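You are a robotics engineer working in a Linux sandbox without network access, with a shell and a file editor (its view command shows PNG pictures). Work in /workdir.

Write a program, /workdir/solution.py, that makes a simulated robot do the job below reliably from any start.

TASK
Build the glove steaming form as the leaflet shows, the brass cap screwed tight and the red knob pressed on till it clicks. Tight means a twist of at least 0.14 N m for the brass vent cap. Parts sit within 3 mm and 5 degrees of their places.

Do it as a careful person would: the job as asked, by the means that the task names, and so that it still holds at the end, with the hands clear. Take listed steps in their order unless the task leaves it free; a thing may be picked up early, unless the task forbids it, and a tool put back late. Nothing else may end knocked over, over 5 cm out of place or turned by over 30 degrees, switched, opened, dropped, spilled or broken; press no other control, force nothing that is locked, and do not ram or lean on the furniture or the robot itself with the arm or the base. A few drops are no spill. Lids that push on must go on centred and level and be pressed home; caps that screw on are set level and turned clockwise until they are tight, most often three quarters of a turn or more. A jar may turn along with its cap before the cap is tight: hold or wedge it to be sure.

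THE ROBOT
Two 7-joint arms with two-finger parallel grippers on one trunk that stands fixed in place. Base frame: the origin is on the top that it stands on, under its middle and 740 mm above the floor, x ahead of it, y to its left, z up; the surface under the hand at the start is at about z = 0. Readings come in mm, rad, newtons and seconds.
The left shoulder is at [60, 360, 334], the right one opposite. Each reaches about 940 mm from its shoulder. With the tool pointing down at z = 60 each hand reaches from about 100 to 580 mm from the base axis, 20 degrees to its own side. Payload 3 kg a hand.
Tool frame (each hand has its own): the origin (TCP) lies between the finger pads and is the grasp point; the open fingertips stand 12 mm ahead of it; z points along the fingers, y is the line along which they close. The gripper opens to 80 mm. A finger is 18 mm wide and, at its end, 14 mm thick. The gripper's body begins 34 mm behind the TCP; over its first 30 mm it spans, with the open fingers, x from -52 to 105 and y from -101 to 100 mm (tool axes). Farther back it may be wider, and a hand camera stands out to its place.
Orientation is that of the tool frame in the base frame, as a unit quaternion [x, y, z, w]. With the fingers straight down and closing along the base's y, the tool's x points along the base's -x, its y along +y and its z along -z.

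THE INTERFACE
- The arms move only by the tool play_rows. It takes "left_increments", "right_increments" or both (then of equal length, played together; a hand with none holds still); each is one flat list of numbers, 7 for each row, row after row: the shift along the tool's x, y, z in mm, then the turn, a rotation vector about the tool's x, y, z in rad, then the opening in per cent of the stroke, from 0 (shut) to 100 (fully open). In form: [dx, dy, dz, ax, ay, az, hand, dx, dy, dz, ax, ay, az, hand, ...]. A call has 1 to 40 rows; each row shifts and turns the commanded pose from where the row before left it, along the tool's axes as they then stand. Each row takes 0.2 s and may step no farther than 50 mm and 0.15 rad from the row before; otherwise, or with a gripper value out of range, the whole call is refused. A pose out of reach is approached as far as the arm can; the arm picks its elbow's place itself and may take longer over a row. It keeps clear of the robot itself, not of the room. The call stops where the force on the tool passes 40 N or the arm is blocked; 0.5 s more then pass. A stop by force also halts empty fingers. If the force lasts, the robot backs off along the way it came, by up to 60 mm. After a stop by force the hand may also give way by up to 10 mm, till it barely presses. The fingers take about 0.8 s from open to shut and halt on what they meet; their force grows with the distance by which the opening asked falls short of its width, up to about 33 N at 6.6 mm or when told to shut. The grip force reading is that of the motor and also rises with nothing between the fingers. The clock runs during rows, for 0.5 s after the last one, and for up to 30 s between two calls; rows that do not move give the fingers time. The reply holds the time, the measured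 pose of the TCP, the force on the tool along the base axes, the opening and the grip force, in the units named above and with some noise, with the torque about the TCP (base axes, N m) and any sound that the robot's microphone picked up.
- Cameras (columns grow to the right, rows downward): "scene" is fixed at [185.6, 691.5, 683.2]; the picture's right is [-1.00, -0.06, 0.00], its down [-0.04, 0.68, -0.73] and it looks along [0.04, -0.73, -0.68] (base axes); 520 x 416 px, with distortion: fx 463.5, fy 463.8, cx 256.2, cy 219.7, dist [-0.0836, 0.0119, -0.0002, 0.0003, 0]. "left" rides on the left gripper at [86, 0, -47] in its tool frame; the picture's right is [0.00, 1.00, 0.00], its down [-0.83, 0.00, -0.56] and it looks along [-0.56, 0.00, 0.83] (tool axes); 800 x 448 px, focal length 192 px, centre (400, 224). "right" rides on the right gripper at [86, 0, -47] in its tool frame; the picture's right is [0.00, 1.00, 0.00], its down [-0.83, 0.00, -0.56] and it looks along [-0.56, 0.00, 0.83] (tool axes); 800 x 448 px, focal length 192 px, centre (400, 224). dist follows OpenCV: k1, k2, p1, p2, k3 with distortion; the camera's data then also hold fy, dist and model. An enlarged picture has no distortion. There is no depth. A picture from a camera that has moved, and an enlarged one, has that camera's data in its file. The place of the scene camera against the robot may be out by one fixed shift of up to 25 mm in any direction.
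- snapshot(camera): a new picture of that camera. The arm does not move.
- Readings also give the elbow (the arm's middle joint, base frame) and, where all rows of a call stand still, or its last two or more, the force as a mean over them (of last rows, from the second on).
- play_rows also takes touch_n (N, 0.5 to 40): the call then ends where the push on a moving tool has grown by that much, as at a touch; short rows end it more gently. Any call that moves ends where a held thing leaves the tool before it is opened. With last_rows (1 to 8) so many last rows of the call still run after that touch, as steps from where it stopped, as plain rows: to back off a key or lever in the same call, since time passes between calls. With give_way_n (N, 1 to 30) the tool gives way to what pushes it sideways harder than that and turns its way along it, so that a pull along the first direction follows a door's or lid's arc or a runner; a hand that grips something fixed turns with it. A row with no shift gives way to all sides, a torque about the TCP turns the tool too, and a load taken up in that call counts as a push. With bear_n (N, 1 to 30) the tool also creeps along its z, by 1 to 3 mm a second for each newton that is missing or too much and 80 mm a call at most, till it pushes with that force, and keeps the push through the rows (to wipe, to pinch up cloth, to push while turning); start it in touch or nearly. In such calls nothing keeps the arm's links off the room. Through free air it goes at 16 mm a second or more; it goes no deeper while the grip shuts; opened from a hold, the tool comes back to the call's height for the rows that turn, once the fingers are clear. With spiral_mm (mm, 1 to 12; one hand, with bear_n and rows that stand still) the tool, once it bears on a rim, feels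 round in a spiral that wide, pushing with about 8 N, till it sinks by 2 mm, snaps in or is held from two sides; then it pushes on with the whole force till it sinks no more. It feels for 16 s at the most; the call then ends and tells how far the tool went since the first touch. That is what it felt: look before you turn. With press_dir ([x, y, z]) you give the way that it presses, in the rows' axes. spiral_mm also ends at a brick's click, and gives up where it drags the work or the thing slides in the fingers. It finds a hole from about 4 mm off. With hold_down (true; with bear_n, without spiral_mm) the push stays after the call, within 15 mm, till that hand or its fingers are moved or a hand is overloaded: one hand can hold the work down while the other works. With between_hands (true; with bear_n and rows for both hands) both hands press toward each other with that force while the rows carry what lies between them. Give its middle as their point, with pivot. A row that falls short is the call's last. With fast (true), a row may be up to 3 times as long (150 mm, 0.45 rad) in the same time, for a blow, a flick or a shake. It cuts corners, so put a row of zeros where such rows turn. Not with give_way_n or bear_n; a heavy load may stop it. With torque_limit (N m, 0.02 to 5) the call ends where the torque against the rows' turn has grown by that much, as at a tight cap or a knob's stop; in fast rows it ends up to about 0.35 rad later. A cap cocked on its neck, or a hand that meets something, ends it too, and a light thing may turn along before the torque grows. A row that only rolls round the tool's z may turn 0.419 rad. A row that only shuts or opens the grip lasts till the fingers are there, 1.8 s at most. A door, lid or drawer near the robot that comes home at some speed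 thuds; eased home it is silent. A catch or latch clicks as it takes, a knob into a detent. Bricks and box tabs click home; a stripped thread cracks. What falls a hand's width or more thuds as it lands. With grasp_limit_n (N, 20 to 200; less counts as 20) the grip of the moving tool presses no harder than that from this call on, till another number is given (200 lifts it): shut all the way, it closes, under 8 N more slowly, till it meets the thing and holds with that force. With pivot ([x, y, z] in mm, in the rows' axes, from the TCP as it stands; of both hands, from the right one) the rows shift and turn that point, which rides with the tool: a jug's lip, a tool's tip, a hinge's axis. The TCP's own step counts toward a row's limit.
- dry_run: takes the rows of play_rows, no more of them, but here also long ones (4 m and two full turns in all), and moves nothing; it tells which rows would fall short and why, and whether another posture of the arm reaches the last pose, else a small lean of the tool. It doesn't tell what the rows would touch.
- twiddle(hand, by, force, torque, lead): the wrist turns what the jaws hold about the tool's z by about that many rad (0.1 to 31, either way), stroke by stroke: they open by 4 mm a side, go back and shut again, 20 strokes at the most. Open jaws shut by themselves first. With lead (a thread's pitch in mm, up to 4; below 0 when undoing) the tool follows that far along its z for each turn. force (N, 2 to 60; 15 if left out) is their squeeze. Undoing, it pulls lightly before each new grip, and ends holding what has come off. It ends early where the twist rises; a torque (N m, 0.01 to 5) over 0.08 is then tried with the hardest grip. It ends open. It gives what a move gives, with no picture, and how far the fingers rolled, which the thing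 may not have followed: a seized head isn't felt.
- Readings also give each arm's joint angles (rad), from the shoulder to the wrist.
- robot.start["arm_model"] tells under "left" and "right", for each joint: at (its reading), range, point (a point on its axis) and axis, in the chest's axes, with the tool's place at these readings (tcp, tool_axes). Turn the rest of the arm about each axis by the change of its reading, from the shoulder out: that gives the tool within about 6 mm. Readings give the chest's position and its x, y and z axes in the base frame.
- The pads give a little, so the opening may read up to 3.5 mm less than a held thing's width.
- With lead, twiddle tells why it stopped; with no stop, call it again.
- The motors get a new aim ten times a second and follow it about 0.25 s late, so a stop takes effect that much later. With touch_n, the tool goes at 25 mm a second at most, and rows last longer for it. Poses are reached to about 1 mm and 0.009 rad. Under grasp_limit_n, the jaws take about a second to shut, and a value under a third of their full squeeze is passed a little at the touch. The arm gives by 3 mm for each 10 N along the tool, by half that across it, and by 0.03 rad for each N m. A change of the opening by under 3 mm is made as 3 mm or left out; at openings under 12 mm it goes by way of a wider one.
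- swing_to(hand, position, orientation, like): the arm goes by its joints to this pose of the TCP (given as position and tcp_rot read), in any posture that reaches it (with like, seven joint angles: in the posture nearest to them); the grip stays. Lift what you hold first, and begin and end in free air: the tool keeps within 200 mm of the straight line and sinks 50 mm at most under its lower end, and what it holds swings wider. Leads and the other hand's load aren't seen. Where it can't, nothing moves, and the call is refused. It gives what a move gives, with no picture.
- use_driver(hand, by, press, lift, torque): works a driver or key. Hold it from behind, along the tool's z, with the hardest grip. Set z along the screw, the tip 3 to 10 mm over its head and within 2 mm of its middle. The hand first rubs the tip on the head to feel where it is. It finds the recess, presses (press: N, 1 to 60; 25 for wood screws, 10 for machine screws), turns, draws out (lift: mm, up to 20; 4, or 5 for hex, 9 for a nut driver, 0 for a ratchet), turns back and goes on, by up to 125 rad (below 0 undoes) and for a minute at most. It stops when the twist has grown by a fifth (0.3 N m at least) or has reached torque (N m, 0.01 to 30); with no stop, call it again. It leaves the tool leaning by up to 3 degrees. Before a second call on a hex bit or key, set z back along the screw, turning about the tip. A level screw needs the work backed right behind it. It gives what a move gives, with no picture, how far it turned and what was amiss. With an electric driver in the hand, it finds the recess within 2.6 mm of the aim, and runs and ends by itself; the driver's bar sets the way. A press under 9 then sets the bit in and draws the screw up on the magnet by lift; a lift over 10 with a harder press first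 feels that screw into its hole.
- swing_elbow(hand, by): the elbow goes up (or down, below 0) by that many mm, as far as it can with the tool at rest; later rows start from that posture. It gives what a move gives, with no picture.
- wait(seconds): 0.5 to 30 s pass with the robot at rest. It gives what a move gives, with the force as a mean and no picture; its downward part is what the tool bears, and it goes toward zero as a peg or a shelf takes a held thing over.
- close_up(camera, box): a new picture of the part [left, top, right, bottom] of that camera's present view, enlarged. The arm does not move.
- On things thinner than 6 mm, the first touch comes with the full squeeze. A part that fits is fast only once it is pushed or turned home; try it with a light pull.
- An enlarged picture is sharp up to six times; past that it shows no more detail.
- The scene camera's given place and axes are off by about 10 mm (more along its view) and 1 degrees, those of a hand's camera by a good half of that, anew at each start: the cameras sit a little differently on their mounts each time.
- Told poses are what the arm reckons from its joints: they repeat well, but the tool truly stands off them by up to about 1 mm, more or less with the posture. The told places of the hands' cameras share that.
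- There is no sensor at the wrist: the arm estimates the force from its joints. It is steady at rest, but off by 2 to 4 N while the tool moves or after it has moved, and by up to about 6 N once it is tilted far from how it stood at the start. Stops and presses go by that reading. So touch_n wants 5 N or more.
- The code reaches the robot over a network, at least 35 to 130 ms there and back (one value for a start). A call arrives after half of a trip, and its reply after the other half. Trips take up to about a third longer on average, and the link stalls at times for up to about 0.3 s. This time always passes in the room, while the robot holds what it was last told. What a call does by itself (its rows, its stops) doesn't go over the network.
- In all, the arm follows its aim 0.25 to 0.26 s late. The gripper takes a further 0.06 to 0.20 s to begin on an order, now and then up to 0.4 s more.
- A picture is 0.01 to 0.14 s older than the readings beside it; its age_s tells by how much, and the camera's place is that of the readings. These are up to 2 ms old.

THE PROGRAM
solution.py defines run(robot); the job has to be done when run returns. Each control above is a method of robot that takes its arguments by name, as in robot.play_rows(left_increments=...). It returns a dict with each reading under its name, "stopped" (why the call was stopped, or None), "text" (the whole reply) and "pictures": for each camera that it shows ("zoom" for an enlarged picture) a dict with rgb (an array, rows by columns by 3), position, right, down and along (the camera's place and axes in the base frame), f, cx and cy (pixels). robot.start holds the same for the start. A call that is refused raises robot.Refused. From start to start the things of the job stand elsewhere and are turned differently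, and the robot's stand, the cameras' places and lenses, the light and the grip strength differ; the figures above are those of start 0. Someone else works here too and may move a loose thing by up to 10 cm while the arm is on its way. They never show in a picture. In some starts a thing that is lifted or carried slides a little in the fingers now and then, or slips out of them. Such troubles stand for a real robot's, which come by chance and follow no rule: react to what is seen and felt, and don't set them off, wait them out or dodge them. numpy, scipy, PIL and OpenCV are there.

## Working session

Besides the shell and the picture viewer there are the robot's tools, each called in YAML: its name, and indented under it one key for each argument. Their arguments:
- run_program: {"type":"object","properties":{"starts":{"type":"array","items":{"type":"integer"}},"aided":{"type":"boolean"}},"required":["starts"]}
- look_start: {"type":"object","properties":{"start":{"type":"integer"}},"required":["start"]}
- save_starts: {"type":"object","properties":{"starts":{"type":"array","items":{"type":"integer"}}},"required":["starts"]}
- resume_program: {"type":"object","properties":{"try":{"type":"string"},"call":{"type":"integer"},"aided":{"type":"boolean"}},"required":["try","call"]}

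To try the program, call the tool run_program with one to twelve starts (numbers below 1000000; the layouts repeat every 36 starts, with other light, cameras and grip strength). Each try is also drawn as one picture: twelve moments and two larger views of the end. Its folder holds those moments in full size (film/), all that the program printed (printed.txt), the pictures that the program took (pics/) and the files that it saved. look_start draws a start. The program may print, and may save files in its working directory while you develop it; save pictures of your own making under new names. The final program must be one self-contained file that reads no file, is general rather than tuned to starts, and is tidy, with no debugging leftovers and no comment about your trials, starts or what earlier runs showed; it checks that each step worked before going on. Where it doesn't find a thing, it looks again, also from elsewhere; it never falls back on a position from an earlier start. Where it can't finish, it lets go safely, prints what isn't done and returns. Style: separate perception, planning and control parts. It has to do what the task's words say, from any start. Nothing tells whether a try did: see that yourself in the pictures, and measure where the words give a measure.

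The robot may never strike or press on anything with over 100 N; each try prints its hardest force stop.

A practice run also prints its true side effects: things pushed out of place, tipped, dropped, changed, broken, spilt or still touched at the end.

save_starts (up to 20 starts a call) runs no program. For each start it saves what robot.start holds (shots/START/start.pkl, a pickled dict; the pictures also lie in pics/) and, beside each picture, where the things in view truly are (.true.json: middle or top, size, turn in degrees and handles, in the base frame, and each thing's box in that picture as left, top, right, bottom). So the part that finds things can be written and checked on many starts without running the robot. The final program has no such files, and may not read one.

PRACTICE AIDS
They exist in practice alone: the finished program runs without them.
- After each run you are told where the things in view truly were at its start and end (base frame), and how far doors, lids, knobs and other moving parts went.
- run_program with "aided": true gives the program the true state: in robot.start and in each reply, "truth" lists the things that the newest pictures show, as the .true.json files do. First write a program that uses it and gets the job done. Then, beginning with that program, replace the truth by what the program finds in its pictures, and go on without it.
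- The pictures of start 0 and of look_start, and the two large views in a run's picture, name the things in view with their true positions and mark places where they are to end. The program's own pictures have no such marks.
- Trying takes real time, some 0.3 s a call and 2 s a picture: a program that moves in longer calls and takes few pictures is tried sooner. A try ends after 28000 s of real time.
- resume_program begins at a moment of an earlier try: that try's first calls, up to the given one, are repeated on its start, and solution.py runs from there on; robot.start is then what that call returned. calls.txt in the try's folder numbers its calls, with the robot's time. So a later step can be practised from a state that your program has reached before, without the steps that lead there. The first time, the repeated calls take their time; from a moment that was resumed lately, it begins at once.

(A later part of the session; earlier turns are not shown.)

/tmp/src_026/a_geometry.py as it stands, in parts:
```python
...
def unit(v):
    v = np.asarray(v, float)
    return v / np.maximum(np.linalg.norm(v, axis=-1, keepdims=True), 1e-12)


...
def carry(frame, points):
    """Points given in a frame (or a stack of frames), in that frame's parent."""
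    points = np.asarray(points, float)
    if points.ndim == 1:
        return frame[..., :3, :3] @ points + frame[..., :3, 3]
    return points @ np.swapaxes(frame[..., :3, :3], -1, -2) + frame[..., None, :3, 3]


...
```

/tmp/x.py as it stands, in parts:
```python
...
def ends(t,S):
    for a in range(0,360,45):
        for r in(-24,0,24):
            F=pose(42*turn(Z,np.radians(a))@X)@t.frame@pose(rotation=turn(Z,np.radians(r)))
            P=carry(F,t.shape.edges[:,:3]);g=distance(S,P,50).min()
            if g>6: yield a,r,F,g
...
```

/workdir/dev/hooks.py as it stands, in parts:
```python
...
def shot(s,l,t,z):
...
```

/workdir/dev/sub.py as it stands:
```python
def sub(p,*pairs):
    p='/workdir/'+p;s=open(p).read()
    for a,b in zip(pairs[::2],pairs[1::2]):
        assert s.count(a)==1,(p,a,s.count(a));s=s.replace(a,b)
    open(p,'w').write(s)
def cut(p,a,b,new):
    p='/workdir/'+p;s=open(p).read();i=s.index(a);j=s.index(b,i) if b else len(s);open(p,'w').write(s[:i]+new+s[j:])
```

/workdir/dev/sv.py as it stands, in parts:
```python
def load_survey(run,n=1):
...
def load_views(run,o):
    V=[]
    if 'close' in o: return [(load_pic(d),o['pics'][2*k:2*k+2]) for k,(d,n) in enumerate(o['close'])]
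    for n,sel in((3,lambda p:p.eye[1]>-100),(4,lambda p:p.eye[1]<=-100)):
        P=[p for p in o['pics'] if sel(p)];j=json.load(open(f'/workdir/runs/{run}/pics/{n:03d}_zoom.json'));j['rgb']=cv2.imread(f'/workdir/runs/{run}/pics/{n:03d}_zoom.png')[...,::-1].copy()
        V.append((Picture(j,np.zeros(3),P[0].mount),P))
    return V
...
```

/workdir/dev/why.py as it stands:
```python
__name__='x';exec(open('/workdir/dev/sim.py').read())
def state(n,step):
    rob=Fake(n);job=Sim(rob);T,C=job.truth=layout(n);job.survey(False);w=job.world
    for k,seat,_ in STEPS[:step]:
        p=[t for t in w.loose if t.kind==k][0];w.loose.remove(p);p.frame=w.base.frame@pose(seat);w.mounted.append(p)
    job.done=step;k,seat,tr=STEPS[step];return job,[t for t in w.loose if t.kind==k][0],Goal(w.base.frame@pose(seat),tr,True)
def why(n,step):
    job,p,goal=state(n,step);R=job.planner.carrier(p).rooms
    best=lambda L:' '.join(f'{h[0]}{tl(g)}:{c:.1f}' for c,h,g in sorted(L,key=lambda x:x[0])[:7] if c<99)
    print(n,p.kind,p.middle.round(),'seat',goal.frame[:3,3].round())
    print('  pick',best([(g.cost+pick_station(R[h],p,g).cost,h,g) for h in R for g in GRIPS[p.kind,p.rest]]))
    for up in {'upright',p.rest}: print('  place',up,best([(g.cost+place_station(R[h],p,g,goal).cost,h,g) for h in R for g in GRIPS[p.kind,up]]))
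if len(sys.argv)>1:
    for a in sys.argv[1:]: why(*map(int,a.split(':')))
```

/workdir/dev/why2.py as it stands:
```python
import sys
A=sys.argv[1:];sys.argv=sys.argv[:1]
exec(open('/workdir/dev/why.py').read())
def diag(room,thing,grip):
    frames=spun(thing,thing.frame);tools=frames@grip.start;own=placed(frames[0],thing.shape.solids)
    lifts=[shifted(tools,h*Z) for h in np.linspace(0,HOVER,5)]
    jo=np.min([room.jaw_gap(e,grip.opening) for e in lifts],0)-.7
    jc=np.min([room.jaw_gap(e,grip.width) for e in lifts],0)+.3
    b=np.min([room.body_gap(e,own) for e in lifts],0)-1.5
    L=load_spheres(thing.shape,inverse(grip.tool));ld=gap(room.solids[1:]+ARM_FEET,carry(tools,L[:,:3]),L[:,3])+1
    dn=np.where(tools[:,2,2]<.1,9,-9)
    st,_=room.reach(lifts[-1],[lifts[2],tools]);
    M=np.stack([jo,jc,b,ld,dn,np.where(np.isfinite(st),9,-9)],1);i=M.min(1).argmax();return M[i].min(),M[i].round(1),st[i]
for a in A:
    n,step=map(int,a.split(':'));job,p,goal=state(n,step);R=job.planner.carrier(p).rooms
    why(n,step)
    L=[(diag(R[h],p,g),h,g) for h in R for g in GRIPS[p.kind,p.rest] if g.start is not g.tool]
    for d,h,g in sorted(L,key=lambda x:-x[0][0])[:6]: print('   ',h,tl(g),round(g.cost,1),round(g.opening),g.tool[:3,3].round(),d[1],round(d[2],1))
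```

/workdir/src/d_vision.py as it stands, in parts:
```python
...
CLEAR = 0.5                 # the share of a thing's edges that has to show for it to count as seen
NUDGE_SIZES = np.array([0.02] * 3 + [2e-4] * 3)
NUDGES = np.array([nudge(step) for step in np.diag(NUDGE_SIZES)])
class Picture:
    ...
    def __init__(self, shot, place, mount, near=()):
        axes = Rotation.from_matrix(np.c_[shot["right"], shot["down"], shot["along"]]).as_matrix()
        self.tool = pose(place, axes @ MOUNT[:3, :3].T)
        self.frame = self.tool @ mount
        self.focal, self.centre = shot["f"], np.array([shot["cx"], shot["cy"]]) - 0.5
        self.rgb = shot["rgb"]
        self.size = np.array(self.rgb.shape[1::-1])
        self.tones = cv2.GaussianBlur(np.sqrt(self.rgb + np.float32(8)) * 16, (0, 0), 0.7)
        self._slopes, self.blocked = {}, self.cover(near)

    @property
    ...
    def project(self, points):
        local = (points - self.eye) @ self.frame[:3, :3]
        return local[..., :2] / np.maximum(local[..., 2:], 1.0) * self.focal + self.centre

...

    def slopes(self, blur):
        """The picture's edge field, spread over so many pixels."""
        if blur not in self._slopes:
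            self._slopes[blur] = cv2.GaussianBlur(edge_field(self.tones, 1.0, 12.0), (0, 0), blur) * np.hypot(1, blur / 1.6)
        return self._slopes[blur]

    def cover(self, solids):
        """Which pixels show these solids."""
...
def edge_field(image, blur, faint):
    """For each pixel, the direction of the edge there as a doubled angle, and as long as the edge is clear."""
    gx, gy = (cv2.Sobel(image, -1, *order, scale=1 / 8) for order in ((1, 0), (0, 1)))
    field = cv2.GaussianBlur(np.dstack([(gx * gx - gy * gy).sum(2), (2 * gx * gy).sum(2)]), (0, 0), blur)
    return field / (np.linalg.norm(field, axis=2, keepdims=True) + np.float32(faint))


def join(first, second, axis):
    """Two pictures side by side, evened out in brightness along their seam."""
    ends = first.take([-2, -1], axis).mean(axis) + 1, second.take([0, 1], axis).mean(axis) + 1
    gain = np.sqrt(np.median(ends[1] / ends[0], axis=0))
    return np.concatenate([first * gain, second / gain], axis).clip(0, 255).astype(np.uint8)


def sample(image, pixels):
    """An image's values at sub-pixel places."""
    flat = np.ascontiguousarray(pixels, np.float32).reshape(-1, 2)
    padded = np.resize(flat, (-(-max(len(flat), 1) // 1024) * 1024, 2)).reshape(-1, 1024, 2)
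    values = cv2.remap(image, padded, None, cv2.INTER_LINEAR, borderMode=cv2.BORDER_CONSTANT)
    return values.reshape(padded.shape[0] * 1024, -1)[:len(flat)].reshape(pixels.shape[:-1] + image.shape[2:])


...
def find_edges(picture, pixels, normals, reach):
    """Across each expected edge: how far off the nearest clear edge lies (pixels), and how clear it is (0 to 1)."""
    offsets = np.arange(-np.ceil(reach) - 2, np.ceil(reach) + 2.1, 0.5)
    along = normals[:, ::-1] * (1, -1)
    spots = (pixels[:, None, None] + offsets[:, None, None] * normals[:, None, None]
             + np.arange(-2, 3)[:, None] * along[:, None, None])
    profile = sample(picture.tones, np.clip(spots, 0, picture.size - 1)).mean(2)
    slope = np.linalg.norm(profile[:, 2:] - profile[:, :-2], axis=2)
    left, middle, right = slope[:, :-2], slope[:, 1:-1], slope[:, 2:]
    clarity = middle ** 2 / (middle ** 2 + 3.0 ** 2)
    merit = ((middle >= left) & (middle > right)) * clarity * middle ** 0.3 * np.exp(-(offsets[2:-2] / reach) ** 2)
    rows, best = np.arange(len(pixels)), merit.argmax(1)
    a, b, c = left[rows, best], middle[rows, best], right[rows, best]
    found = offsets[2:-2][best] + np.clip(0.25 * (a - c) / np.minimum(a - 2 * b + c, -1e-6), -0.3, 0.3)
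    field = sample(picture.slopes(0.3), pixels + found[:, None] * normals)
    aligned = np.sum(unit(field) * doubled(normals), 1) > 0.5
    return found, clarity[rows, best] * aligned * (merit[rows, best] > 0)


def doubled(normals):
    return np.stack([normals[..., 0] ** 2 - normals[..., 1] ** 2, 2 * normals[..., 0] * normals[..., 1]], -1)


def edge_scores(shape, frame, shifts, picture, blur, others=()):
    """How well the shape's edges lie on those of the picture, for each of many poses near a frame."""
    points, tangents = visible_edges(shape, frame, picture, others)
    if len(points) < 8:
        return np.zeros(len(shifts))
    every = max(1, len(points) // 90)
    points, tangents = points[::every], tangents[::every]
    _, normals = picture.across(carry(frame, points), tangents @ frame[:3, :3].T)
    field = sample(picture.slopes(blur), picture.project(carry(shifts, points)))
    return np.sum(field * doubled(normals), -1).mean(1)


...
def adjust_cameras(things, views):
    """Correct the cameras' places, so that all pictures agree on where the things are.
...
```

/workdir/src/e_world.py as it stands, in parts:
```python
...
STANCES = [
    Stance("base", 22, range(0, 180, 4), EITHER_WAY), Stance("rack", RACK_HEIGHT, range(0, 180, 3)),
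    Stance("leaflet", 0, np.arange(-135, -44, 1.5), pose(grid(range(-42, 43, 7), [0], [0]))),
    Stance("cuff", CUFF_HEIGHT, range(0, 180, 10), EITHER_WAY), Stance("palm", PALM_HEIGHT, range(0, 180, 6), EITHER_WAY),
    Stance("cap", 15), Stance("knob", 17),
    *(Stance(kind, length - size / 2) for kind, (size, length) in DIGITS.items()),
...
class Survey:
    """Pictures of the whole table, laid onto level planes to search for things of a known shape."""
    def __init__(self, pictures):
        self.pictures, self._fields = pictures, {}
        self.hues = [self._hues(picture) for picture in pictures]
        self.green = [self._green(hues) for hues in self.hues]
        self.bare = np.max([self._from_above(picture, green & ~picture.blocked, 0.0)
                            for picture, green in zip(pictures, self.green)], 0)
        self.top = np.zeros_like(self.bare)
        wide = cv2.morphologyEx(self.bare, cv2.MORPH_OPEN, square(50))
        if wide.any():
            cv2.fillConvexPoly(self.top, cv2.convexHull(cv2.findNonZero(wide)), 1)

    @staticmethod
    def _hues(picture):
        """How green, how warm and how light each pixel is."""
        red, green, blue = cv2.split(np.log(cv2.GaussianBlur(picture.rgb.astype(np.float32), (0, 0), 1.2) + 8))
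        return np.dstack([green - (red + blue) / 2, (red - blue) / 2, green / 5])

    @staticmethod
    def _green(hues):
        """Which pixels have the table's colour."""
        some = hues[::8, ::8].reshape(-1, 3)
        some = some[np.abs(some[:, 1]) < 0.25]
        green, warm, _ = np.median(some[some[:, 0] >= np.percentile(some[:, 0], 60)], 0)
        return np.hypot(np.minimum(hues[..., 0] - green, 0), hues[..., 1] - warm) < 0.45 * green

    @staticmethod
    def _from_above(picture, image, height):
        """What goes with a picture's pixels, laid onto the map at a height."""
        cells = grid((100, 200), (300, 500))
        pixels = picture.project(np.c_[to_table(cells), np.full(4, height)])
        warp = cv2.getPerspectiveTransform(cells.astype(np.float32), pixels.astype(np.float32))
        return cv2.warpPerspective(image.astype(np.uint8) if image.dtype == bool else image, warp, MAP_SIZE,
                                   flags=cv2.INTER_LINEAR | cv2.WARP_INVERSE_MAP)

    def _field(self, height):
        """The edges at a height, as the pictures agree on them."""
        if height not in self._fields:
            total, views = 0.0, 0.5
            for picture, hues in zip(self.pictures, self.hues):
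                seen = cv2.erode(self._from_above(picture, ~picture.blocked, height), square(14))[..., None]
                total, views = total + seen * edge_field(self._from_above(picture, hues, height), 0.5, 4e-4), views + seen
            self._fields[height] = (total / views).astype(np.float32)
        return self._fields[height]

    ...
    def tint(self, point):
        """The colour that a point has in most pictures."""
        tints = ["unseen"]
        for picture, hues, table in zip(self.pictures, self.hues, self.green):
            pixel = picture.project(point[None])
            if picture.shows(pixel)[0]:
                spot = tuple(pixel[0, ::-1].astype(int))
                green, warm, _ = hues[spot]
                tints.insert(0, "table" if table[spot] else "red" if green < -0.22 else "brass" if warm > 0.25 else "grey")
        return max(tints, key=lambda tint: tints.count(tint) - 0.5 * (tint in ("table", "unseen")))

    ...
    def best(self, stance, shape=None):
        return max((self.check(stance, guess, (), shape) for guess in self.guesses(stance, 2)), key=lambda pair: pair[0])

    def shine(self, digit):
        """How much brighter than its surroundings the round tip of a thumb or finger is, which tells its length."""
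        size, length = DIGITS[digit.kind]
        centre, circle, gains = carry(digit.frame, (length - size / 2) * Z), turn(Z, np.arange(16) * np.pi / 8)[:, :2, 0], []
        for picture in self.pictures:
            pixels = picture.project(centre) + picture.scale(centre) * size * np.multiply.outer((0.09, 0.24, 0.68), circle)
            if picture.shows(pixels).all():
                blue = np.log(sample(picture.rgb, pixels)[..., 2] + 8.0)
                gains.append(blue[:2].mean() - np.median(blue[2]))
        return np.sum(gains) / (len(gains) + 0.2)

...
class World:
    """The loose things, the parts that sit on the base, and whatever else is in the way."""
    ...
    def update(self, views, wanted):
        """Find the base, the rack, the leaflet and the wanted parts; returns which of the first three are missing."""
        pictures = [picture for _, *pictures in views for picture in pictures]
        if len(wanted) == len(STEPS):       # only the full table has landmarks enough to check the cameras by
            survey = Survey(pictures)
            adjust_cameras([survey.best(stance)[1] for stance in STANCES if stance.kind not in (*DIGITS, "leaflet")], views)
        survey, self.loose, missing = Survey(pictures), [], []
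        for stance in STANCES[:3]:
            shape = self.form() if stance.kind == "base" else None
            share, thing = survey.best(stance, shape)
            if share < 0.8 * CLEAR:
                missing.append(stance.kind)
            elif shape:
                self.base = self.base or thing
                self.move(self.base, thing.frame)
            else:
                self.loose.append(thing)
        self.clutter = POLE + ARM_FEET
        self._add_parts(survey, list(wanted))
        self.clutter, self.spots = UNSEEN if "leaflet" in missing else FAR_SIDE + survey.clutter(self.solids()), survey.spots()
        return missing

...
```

```bash
cd /workdir && cat src/i_control.py dev/hooks.py dev/log.sh
```

```text
# =============================================================================
# Control: one arm
# =============================================================================

DETAIL = 4.5                # pixels for each mm, at most, in a close look


class Trouble(Exception):
    """A step that did not work."""


class Lost(Trouble):
    """A thing that is not where it was last seen."""


class Hand:
    """The readings, moves and camera of one arm."""

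    def __init__(self, robot, name):
        self.robot, self.name, self.mount = robot, name, MOUNT
        self.arm = Kinematics(robot.start, name)
        self.part = self.grip = None                    # what the hand holds, and how
        self.tries = 0                                  # how often it has tried to mount the part with this grip
        self.own_view = None                            # the camera's picture of the open fingers
        self._note(robot.start)
        self.order = min(100.0, self.width / 0.8)       # the opening last asked for, in per cent

    def _note(self, reply):
        self.tool = pose(reply[self.name + "_position"], Rotation.from_quat(reply[self.name + "_tcp_rot"]).as_matrix())
        self.joints = np.array(reply[self.name + "_joint angles"])
        self.width = reply[self.name + "_grip_width"]
        self.twist = reply[self.name + "_torque"][2]
        self.stopped, self.heard = reply.get("stopped"), str(reply.get("heard", ""))
        return not self.stopped

    @property
    def held(self):
        """The pose of the part in the hand."""
        return self.tool @ inverse(self.grip.tool)

    @property
    def has_part(self):
        """Whether the opening still fits the part that was taken."""
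        return -4.5 < self.width - self.grip.width < 3

    @property
    def load(self):
        return load_spheres(self.part.shape, inverse(self.grip.tool)) if self.part else NO_LOAD

    @property
    def jaws(self):
        return placed(self.tool, jaw_solids(self.width))

    @property
    def holding(self):
        """The solids of the part in the hand."""
        return placed(self.held, self.part.shape.solids) if self.part else []

    def _flat(self, steps):
        return {self.name + "_increments": [float(value) for step in steps for value in (*step, self.order)]}

    def play(self, steps, **options):
        """Play rows; False if they were stopped."""
        return all(self._note(self.robot.play_rows(**self._flat(steps[first:first + 40]), **options))
                   for first in range(0, len(steps), 40))

    def _steps(self, targets, pace, spin=0.12):
        steps, here = [], self.tool
        for target in targets:
            whole = difference(here, target)
            count = int(max(np.linalg.norm(whole[:3]) / pace, np.linalg.norm(whole[3:5]) / 0.08, abs(whole[5]) / spin)) + 1
            for there in between(here, target, np.arange(1, count + 1) / count):
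                steps.append(difference(here, there))
                here = there
        return steps

    def try_move(self, *targets, pace=25.0, spin=0.12, **options):
        """Go along straight lines through the tool poses, by so many mm a row; False if the move was stopped."""
        return self.play(self._steps(targets, pace, spin), **options)

    def move(self, *targets, **options):
        if not self.try_move(*targets, **options):
            raise Trouble(f"the {self.name} hand was stopped: {self.stopped}")

    def settle(self, target):
        """Go to a tool pose as exactly as the arm can."""
        for _ in range(3):
            self.move(target, pace=15.0)
            if np.linalg.norm(difference(self.tool, target) * (1, 1, 1, 50, 50, 50)) < 0.4:
                break

    def rise(self, height, **options):
        self.move(shifted(self.tool, (0, 0, height)), **options)

    def twiddle(self, angle):
        """One clockwise stroke on a cap; False if it met the twist of a tight one."""
        free = self._note(self.robot.twiddle(hand=self.name, by=float(angle), force=15, torque=0.2, lead=1.5))
        self.order = self.width / 0.8
        return free

    def bear(self, force, **options):
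        """Press straight down with a force."""
        return self.play([np.zeros(6)] * 8, bear_n=force, press_dir=(-self.tool[2, :3]).tolist(), **options)

    def can_reach(self, *targets):
        return "every row is in reach" in self.robot.dry_run(**self._flat(self._steps(targets, 20.0)))["text"]

    def open_to(self, width, **options):
        self.order = float(np.clip(width / 0.8, 0, 100))
        self.play([np.zeros(6)], **options)

    def shut(self, force=200):
        self.open_to(0, grasp_limit_n=force)

    def swing(self, joints, halvings=2):
        """Go to a posture. Where the robot refuses the swing, go half way first, and the last piece by rows."""
        tool = self.arm.forward(joints)
        try:
            if not self._note(self.robot.swing_to(hand=self.name, position=tool[:3, 3].tolist(), like=joints.tolist(),
                                                  orientation=Rotation.from_matrix(tool[:3, :3]).as_quat().tolist())):
                raise Trouble(f"the {self.name} arm was stopped: {self.stopped}")
        except self.robot.Refused:
            if halvings:
                self.swing((self.joints + joints) / 2, halvings - 1)
                self.swing(joints, halvings - 1)
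            else:
                self.move(*self.arm.forward(np.linspace(self.joints, joints, 5)[1:]))

    def wait(self, seconds=0.5):
        self._note(self.robot.wait(seconds=seconds))

    def _shot(self, left, top, zoom):
        width, height = WIDTH / zoom, HEIGHT / zoom
        left, top = float(np.clip(left, 0, WIDTH - width)), float(np.clip(top, 0, HEIGHT - height))
        return self.robot.close_up(camera=self.name, box=[left, top, left + width, top + height])["pictures"]["zoom"]

    def overview(self):
        """Four enlarged pictures of what lies beyond the fingers, joined into one."""
        zoom = 3.5
        shots = [[self._shot(WIDTH / 2 + column * WIDTH / zoom, 52 + row * HEIGHT / zoom, zoom) for column in (-1, 0)]
                 for row in (0, 1)]
        rgb = join(*(join(left["rgb"], right["rgb"], 1) for left, right in shots), 0)
        return Picture({**shots[0][0], "rgb": rgb}, self.tool[:3, 3], self.mount, self.jaws + self.holding)

    def look(self, points, border, near=()):
        """An enlarged picture of these points, with at least so many mm around them."""
        local = carry(inverse(self.tool @ self.mount), np.atleast_2d(points))
        depth = np.maximum(local[:, 2:], 30.0)
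        pixels, around = local[:, :2] / depth * FOCAL + (WIDTH / 2, HEIGHT / 2), border * FOCAL / depth
        low, high = np.maximum((pixels - around).min(0), 0), np.minimum((pixels + around).max(0), (WIDTH, HEIGHT))
        zoom = np.clip(min(*(WIDTH, HEIGHT) / np.maximum(high - low, 1), DETAIL * depth.mean() / FOCAL), 1.0, 6.0)
        return Picture(self._shot(*(low + high - np.array((WIDTH, HEIGHT)) / zoom) / 2, zoom), self.tool[:3, 3], self.mount, near)

    def calibrate(self):
        """Find the camera's true place on the tool; False if the fingers did not show clearly."""
        self.own_view = Picture(self._shot(210, 235, 2.1), self.tool[:3, 3], MOUNT)
        found = find_mount(self.own_view, self.width)
        self.mount = inverse(found.frame) @ self.own_view.frame
        return found.share > 0.75
# dev-only logging around the real program
import traceback,functools
DEG=np.array([1,1,1,57.3,57.3,57.3]);ST={'t':0,'n':0,'truth':{}}
_note=Hand._note
def note(s,r):
    ST['t']=r['time'];ST['F']=r[s.name+'_force'];ok=_note(s,r)
    if s.stopped and 'as much as was asked' not in s.stopped or 'heard' in r['text']: print(f"    t={r['time']:.0f} {s.name[0]} {s.tool[:3,3].round()} F={ST['F']} w={s.width} heard={s.heard!r}",(s.stopped or '')[:90])
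    return ok
Hand._note=note
_search=search
def search(shape,frame,axes,picture,steps,spread,others):
    f=_search(shape,frame,axes,picture,steps,spread,others);f.o=dict(shape=(shape.solids,shape.edges),frame=frame,axes=axes,steps=steps,spread=spread,others=others);return f
def logged(fn):
    def g(thing,*a):
        f=fn(thing,*a);who=sys._getframe(1).f_code.co_name
        if who=='adjust_cameras': return f
        frame,pic=a[:2] if who=='see_held' else (thing.frame,a[0]);axes=f.o['axes'];ST['n']+=1
        d=difference(axes,f.frame@inverse(frame)@axes)*DEG
        print(f"    #{ST['n']} {who[4:]} {' '.join(f'{v:.1f}' for v in d)} s{f.share:.2f} n{f.count}")
        pickle.dump({**f.o,'frame':frame,'kind':thing.kind,'who':who,'found':f.frame,'share':f.share,'pic':dump(pic)},open(f"s{ST['n']:03d}.pkl",'wb'));return f
    return g
find_on_table,find_in_hand,find_seated=map(logged,(find_on_table,find_in_hand,find_seated))
def dump(p): return dict(png=cv2.imencode('.png',p.rgb.astype(np.uint8))[1],blocked=cv2.imencode('.png',p.blocked.astype(np.uint8))[1],tool=p.tool,frame=p.frame,focal=p.focal,centre=p.centre)
def trace(cls,name,fmt=lambda r,*a:''):
    f=getattr(cls,name)
    @functools.wraps(f)
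    def g(*a,**k):
        t=time.process_time();t0=ST['t'];r=f(*a,**k);print(f"t={t0:.0f}..{ST['t']:.0f} cpu {time.process_time()-t:.1f} {name}",fmt(r,*a));return r
    setattr(cls,name,g)
tilt=lambda g:f'{np.degrees(np.arctan2(np.hypot(*g.tool[2,:2])*np.sign(g.tool[2,0]),-g.tool[2,2])):.0f}'+'*'*(g.start is not g.tool)
trace(Planner,'plan',lambda r,*a:f'== {r.thing.kind} {r.thing.rest.replace("upright","")} {r.hand} tilt {tilt(r.grip)} cost {r.cost:.1f} final {r.goal.final}' if r.hand else 'none')
trace(Job,'grasp',lambda r,j,*a:f'{r} w={j.active.width}');trace(Job,'lower',lambda r,*a:f'proud {r:.1f}');trace(Job,'screw');trace(Job,'press',lambda r,*a:f'{r[0]:.1f} {r[1]}');trace(Job,'survey');trace(Job,'set_aside');trace(Job,'drag')
trace(Job,'see_seated',lambda r,j,p,s:f'{p.kind} {r:.1f}')
trace(Hand,'calibrate',lambda r,h:f'{r} {difference(MOUNT,h.mount)*DEG}')
_swing=Hand.swing
def swing(s,j,halvings=2):
    if halvings==1: print('    swing refused',end=' ')
    return _swing(s,j,halvings)
Hand.swing=swing
_can=Hand.can_reach
def can_reach(s,*T):
    ok=_can(s,*T)
    if not ok: print('    noreach',T[-1][:3,3],T[-1][:3,0],s.joints,s.robot.dry_run(**s._flat(s._steps(T,20.)))['text'][:200])
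    return ok
Hand.can_reach=can_reach
_open=Hand.open_to
def open_to(s,w,**o):
    a=s.twist;_open(s,w,**o)
    if w==40: print(f'tw{a-s.twist:.2f}',end=' ')
Hand.open_to=open_to
_shot=Hand._shot
def shot(s,l,t,z):
    if not ST.get('aided'): return _shot(s,l,t,z)
    class R:
        def close_up(_,**k):
            r=rob.close_up(**k)
            for x in r['truth']: ST['truth'][x['name'],tuple(x['centre'])]=x
            return r
    rob=s.robot;s.robot=R()
    try: return _shot(s,l,t,z)
    finally: s.robot=rob
Hand._shot=shot
_survey=Job.survey
def survey(j): ST['truth']={};_survey(j)
Job.survey=survey
_update=World.update
def update(w,views,wanted):
    pictures=[p for v in views for p in v[1:]]
    ST['sv']=ST.get('sv',0)+1;T=list(ST['truth'].values())
    pickle.dump(dict(pics=[(dump(p),None) for p in pictures],truth=T,close=[(dump(v[0]),len(v)-1) for v in views],wanted=wanted,base=w.base and w.base.frame,mounted=[(t.kind,t.frame) for t in w.mounted]),open(f"survey{ST['sv']}.pkl",'wb'))
    m=_update(w,views,wanted);left=list(wanted);tr=from_truth(T)[0];err=[]
    for t in w.loose+([w.base] if w.base else []):
        if t.kind in left: left.remove(t.kind)
        e=min([np.linalg.norm(x.middle-t.middle) for x in tr if x.kind==t.kind],default=0)
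        if e>4+6*(t.kind=='leaflet'): err.append(f'{t.kind} e{e:.0f}')
    pickle.dump(dict(loose=[(t.kind,t.frame) for t in w.loose],base=w.base and w.base.frame,clutter=w.clutter,spots=w.spots,mounted=len(w.mounted)),open(f"world{ST['sv']}.pkl",'wb'))
    if left+m+err: print('  SURVEY missing',left+m,err)
    return m
World.update=update
_run=run
def run(robot):
    ST['aided']='truth' in robot.start;keep=sys.stdout;sys.stdout=open('log.txt','w',buffering=1)
    try: _run(robot)
    except Exception: print(traceback.format_exc()[-1500:]);print('EXC',file=keep)
    finally: sys.stdout=keep
    L=open('log.txt').read().split('\n');print(' / '.join(l[l.find('Trying')+14:][:60] if 'Trying' in l else l[:150] for l in L if 'Trying' in l or l.startswith(('Stopped','The '))))
#!/bin/bash
# short view of a run's log: only poor or large fits, and the steps
python - "$@" <<'PY'
import sys,re
for d in sys.argv[1:]:
    out=[]
    for l in open(f'/workdir/runs/{d}/log.txt'):
        l=l.rstrip();m=re.search(r'#(\d+) (\w*) (.*) s([\d.]+) n(\d+)',l)
        if m:
            v=[abs(float(x)) for x in m[3].split()]
            if float(m[4])<.62 or max(v)>2.2: out.append(l.strip())
            elif l.startswith('tw'): out.append(l.split('#')[0].strip())
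        elif re.search(r'calibrate True|grasp True|see_seated \w.* -?[01]\.|lower proud -?0\.',l): continue
        else: out.append(re.sub(r't=(\d+)\.\.(\d+) cpu [\d.]+ ',r'@\2 ',l.strip()).replace('final True','').replace('plan == ','\n  ').replace(' finger',''))
    print('##',d,' | '.join(out)[:3500])
PY
```

```bash
cd /workdir && export OMP_NUM_THREADS=1 OPENBLAS_NUM_THREADS=1 && python - <<'EOF'
exec(open('dev/sub.py').read())
sub('src/d_vision.py','''        self._slopes, self.blocked = {}, self.cover(near)
''','''        self.slopes, self.blocked = edge_field(self.tones, 1.0, 12.0), self.cover(near)
''','''    def slopes(self, blur):
        """The picture's edge field, spread over so many pixels."""
        if blur not in self._slopes:
            self._slopes[blur] = cv2.GaussianBlur(edge_field(self.tones, 1.0, 12.0), (0, 0), blur) * np.hypot(1, blur / 1.6)
        return self._slopes[blur]

''','','''    gx, gy = (cv2.Sobel(image, -1, *order, scale=1 / 8) for order in ((1, 0), (0, 1)))
    field = cv2.GaussianBlur(np.dstack([(gx * gx - gy * gy).sum(2), (2 * gx * gy).sum(2)]), (0, 0), blur)
''','''    field = np.zeros(image.shape[:2] + (2,), np.float32)
    for channel in cv2.split(image):
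        gx, gy = (cv2.Sobel(channel, -1, *order, scale=1 / 8) for order in ((1, 0), (0, 1)))
        field[..., 0] += gx * gx - gy * gy
        field[..., 1] += 2 * gx * gy
    field = cv2.GaussianBlur(field, (0, 0), blur)
''','picture.slopes(0.3)','picture.slopes','''sample(picture.slopes(blur), picture.project(carry(shifts, points)))''','''sample(cv2.GaussianBlur(picture.slopes, (0, 0), blur), picture.project(carry(shifts, points)))''')
sub('src/e_world.py','''        if len(wanted) == len(STEPS):       # only the full table has landmarks enough to check the cameras by
            survey = Survey(pictures)
            adjust_cameras([survey.best(stance)[1] for stance in STANCES if stance.kind not in (*DIGITS, "leaflet")], views)
''','''        if len(wanted) == len(STEPS):       # only the full table has landmarks enough to check the cameras by
            adjust_cameras(Survey(pictures).landmarks(), views)
''','''    def shine(self, digit):''','''    def landmarks(self):
        """The things that are plain to find, and of which there is one only."""
        return [self.best(stance)[1] for stance in STANCES if stance.kind not in (*DIGITS, "leaflet")]

    def shine(self, digit):''')
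EOF
cat dev/sv.py; cat > /tmp/mem.py <<'EOF'
import resource,sys
exec(open('/workdir/dev/env.py').read());exec(open('/workdir/dev/sv.py').read())
M=lambda t:print(t,resource.getrusage(0).ru_maxrss//1024)
M('start');o=load_survey('026_start10',1);V=[[c]+P for c,P in load_views('026_start10',o)];M('pics');w=World();t=time.time();w.update(V,o['wanted']);M('update');print(time.time()-t,len(w.loose))
EOF
python /tmp/mem.py; free -m; df -h /workdir | tail -1; du -sh runs
```

```text
def load_survey(run,n=1):
    o=pickle.load(open(f'/workdir/runs/{run}/survey{n}.pkl','rb'));P=[]
    for d,s in o['pics']:
        if s is not None:
            a=cv2.imdecode(d['png'],1);d['png']=cv2.imencode('.png',join(join(a[:448,:800],a[:448,800:],1),join(a[448:,:800],a[448:,800:],1),0))[1]
        p=load_pic(d)
        p.blocked=p.cover(s) if s is not None else cv2.imdecode(d['blocked'],0)>0
        P.append(p)
    o['pics']=P;return o
import json
def load_views(run,o):
    V=[]
    if 'close' in o: return [(load_pic(d),o['pics'][2*k:2*k+2]) for k,(d,n) in enumerate(o['close'])]
    for n,sel in((3,lambda p:p.eye[1]>-100),(4,lambda p:p.eye[1]<=-100)):
        P=[p for p in o['pics'] if sel(p)];j=json.load(open(f'/workdir/runs/{run}/pics/{n:03d}_zoom.json'));j['rgb']=cv2.imread(f'/workdir/runs/{run}/pics/{n:03d}_zoom.png')[...,::-1].copy()
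        V.append((Picture(j,np.zeros(3),P[0].mount),P))
    return V
def adjust(run,o):
    S=Survey(o['pics']);U=[S.best(st)[1] for st in STANCES[:7] if st.kind in o['wanted']+['base','rack']];adjust_cameras(U,[[c]+P for c,P in load_views(run,o)])
start 86
pics 282
update 373
11.406025886535645 11
               total        used        free      shared  buff/cache   available
Mem:            3984         339        3504          13         368        3645
Swap:              0           0           0
/dev/vda        252G  4.1G   78G   5% /
2.5G	runs
```

```bash
cd /workdir && export OMP_NUM_THREADS=1 OPENBLAS_NUM_THREADS=1 && python dev/t_up.py 026_start10 026_start13 026_start19 024_start4 > /tmp/before.txt; python - <<'EOF'
exec(open('dev/sub.py').read())
sub('src/d_vision.py','''        self.tones = cv2.GaussianBlur(np.sqrt(self.rgb + np.float32(8)) * 16, (0, 0), 0.7)
        self.slopes, self.blocked = edge_field(self.tones, 1.0, 12.0), self.cover(near)
''','''        self.tones = cv2.GaussianBlur(TONES[self.rgb], (0, 0), 0.7)
        self.slopes = (edge_field(self.tones, 1.0, 12.0 * TONE ** 2) * 1e4).astype(np.int16)
        self.blocked = self.cover(near)
''','''NUDGE_SIZES = np''','''TONE = 100                  # one grey level, in tones: whole numbers in which the noise is about even
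TONES = (np.sqrt(np.arange(256) + 8) * 16 * TONE).astype(np.uint16)
NUDGE_SIZES = np''','''cv2.Sobel(channel, -1, *order''','''cv2.Sobel(channel, cv2.CV_32F, *order''','''    return field / (np.linalg.norm(field, axis=2, keepdims=True) + np.float32(faint))
''','''    field /= cv2.magnitude(*cv2.split(field))[..., None] + np.float32(faint)
    return field
''','picture.size - 1)).mean(2)','picture.size - 1)).mean(2) / TONE','''    aligned = np.sum(unit(field) * doubled(normals), 1) > 0.5''','''    aligned = np.sum(unit(field.astype(float)) * doubled(normals), 1) > 0.5''','''    ends = first.take([-2, -1], axis).mean(axis) + 1, second.take([0, 1], axis).mean(axis) + 1
    gain = np.sqrt(np.median(ends[1] / ends[0], axis=0))
    return np.concatenate([first * gain, second / gain], axis).clip(0, 255).astype(np.uint8)
''','''    ends = first.take([-2, -1], axis).mean(axis) + 1, second.take([0, 1], axis).mean(axis) + 1
    gain = np.sqrt(np.median(ends[1] / ends[0], axis=0))
    return np.concatenate([cv2.transform(first, np.diag(gain)), cv2.transform(second, np.diag(1 / gain))], axis)
''','self.rgb = shot["rgb"]','self.rgb = np.ascontiguousarray(shot["rgb"], np.uint8)')
sub('src/e_world.py','''        self.hues = [self._hues(picture) for picture in pictures]
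        self.green = [self._green(hues) for hues in self.hues]
''','''        self.soft = [cv2.GaussianBlur(picture.rgb, (0, 0), 1.2) for picture in pictures]
        self.green = [self._green(soft) for soft in self.soft]
''','''    def _hues(picture):
        """How green, how warm and how light each pixel is."""
        red, green, blue = cv2.split(np.log(cv2.GaussianBlur(picture.rgb.astype(np.float32), (0, 0), 1.2) + 8))
        return np.dstack([green - (red + blue) / 2, (red - blue) / 2, green / 5])

    @staticmethod
    def _green(hues):
        """Which pixels have the table's colour."""
        some = hues[::8, ::8].reshape(-1, 3)
''','''    def _hues(rgb):
        """How green, how warm and how light each pixel is."""
        return np.log(rgb + np.float32(8)) @ np.array([(-0.5, 0.5, 0), (1, 0, 0.2), (-0.5, -0.5, 0)], np.float32)

    def _green(self, rgb):
        """Which pixels have the table's colour."""
        some = self._hues(rgb[::8, ::8]).reshape(-1, 3)
''','''        return np.hypot(np.minimum(hues[..., 0] - green, 0), hues[..., 1] - warm) < 0.45 * green
''','''        return np.array([np.hypot(np.minimum(row[:, 0] - green, 0), row[:, 1] - warm) < 0.45 * green for row in map(self._hues, rgb)])
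''','''            for picture, hues in zip(self.pictures, self.hues):
''','''            for picture, soft in zip(self.pictures, self.soft):
''','''                total, views = total + seen * edge_field(self._from_above(picture, hues, height), 0.5, 4e-4), views + seen
''','''                total += seen * edge_field(self._hues(self._from_above(picture, soft, height)), 0.5, 4e-4)
                views += seen
''','''        for picture, hues, table in zip(self.pictures, self.hues, self.green):''','''        for picture, soft, table in zip(self.pictures, self.soft, self.green):''','green, warm, _ = hues[spot]','green, warm, _ = self._hues(soft[spot])')
EOF
python /tmp/mem.py;  python dev/t_up.py 026_start10 026_start13 026_start19 024_start4; cat /tmp/before.txt
```

```text
start 86
pics 236
update 250
10.112310886383057 11
start10 rac 89 lea 85 med 100 cuf 98 cap 90 thu 90 lon 87 med 86 kno 86 pal 79 sho 71 bas 89   ['0.58pal1@pal', '0.58kno1@kno'] 10s
start13 rac 91 lea 62 e5 cuf 99 med 96 kno 93 med 87 thu 85 cap 79 pal 78 lon 74 sho 69 bas 89   ['0.86cuf1@cuf', '0.80kno1@kno'] 10s
start19 rac 90 lea 83 e-1 cuf 98 cap 92 sho 86 kno 85 pal 84 med 82 med 80 lon 77 thu 71 bas 89   ['0.72cuf1@cuf', '0.59pal1@pal'] 10s
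start4 rac 90 lea 80 e3 cuf 97 med 94 lon 87 cap 86 thu 85 sho 85 med 82 pal 78 kno 77 bas 92   ['0.97cuf1@cuf', '0.68pal1@pal'] 11s
start10 rac 89 lea 85 med 100 cuf 98 thu 90 cap 90 lon 87 med 86 kno 86 pal 79 sho 71 bas 89   ['0.58pal1@pal', '0.58kno1@kno'] 10s
start13 rac 91 lea 61 e5 cuf 98 med 97 kno 92 med 86 thu 85 cap 80 pal 78 lon 74 sho 68 bas 88   ['0.86cuf1@cuf', '0.80kno1@kno'] 11s
start19 rac 89 lea 83 e-1 cuf 98 cap 92 sho 87 kno 85 pal 84 med 83 med 80 lon 77 thu 71 bas 89   ['0.73cuf1@cuf', '0.58pal1@pal'] 12s
start4 rac 90 lea 80 e3 cuf 97 med 95 lon 89 sho 85 cap 84 thu 84 med 83 pal 78 kno 77 bas 91   ['0.98cuf1@cuf', '0.69pal1@pal'] 11s
```

```bash
cd /workdir
rm -rf /tmp/src_027; cp -r src /tmp/src_027
```

```text
(no output)
```

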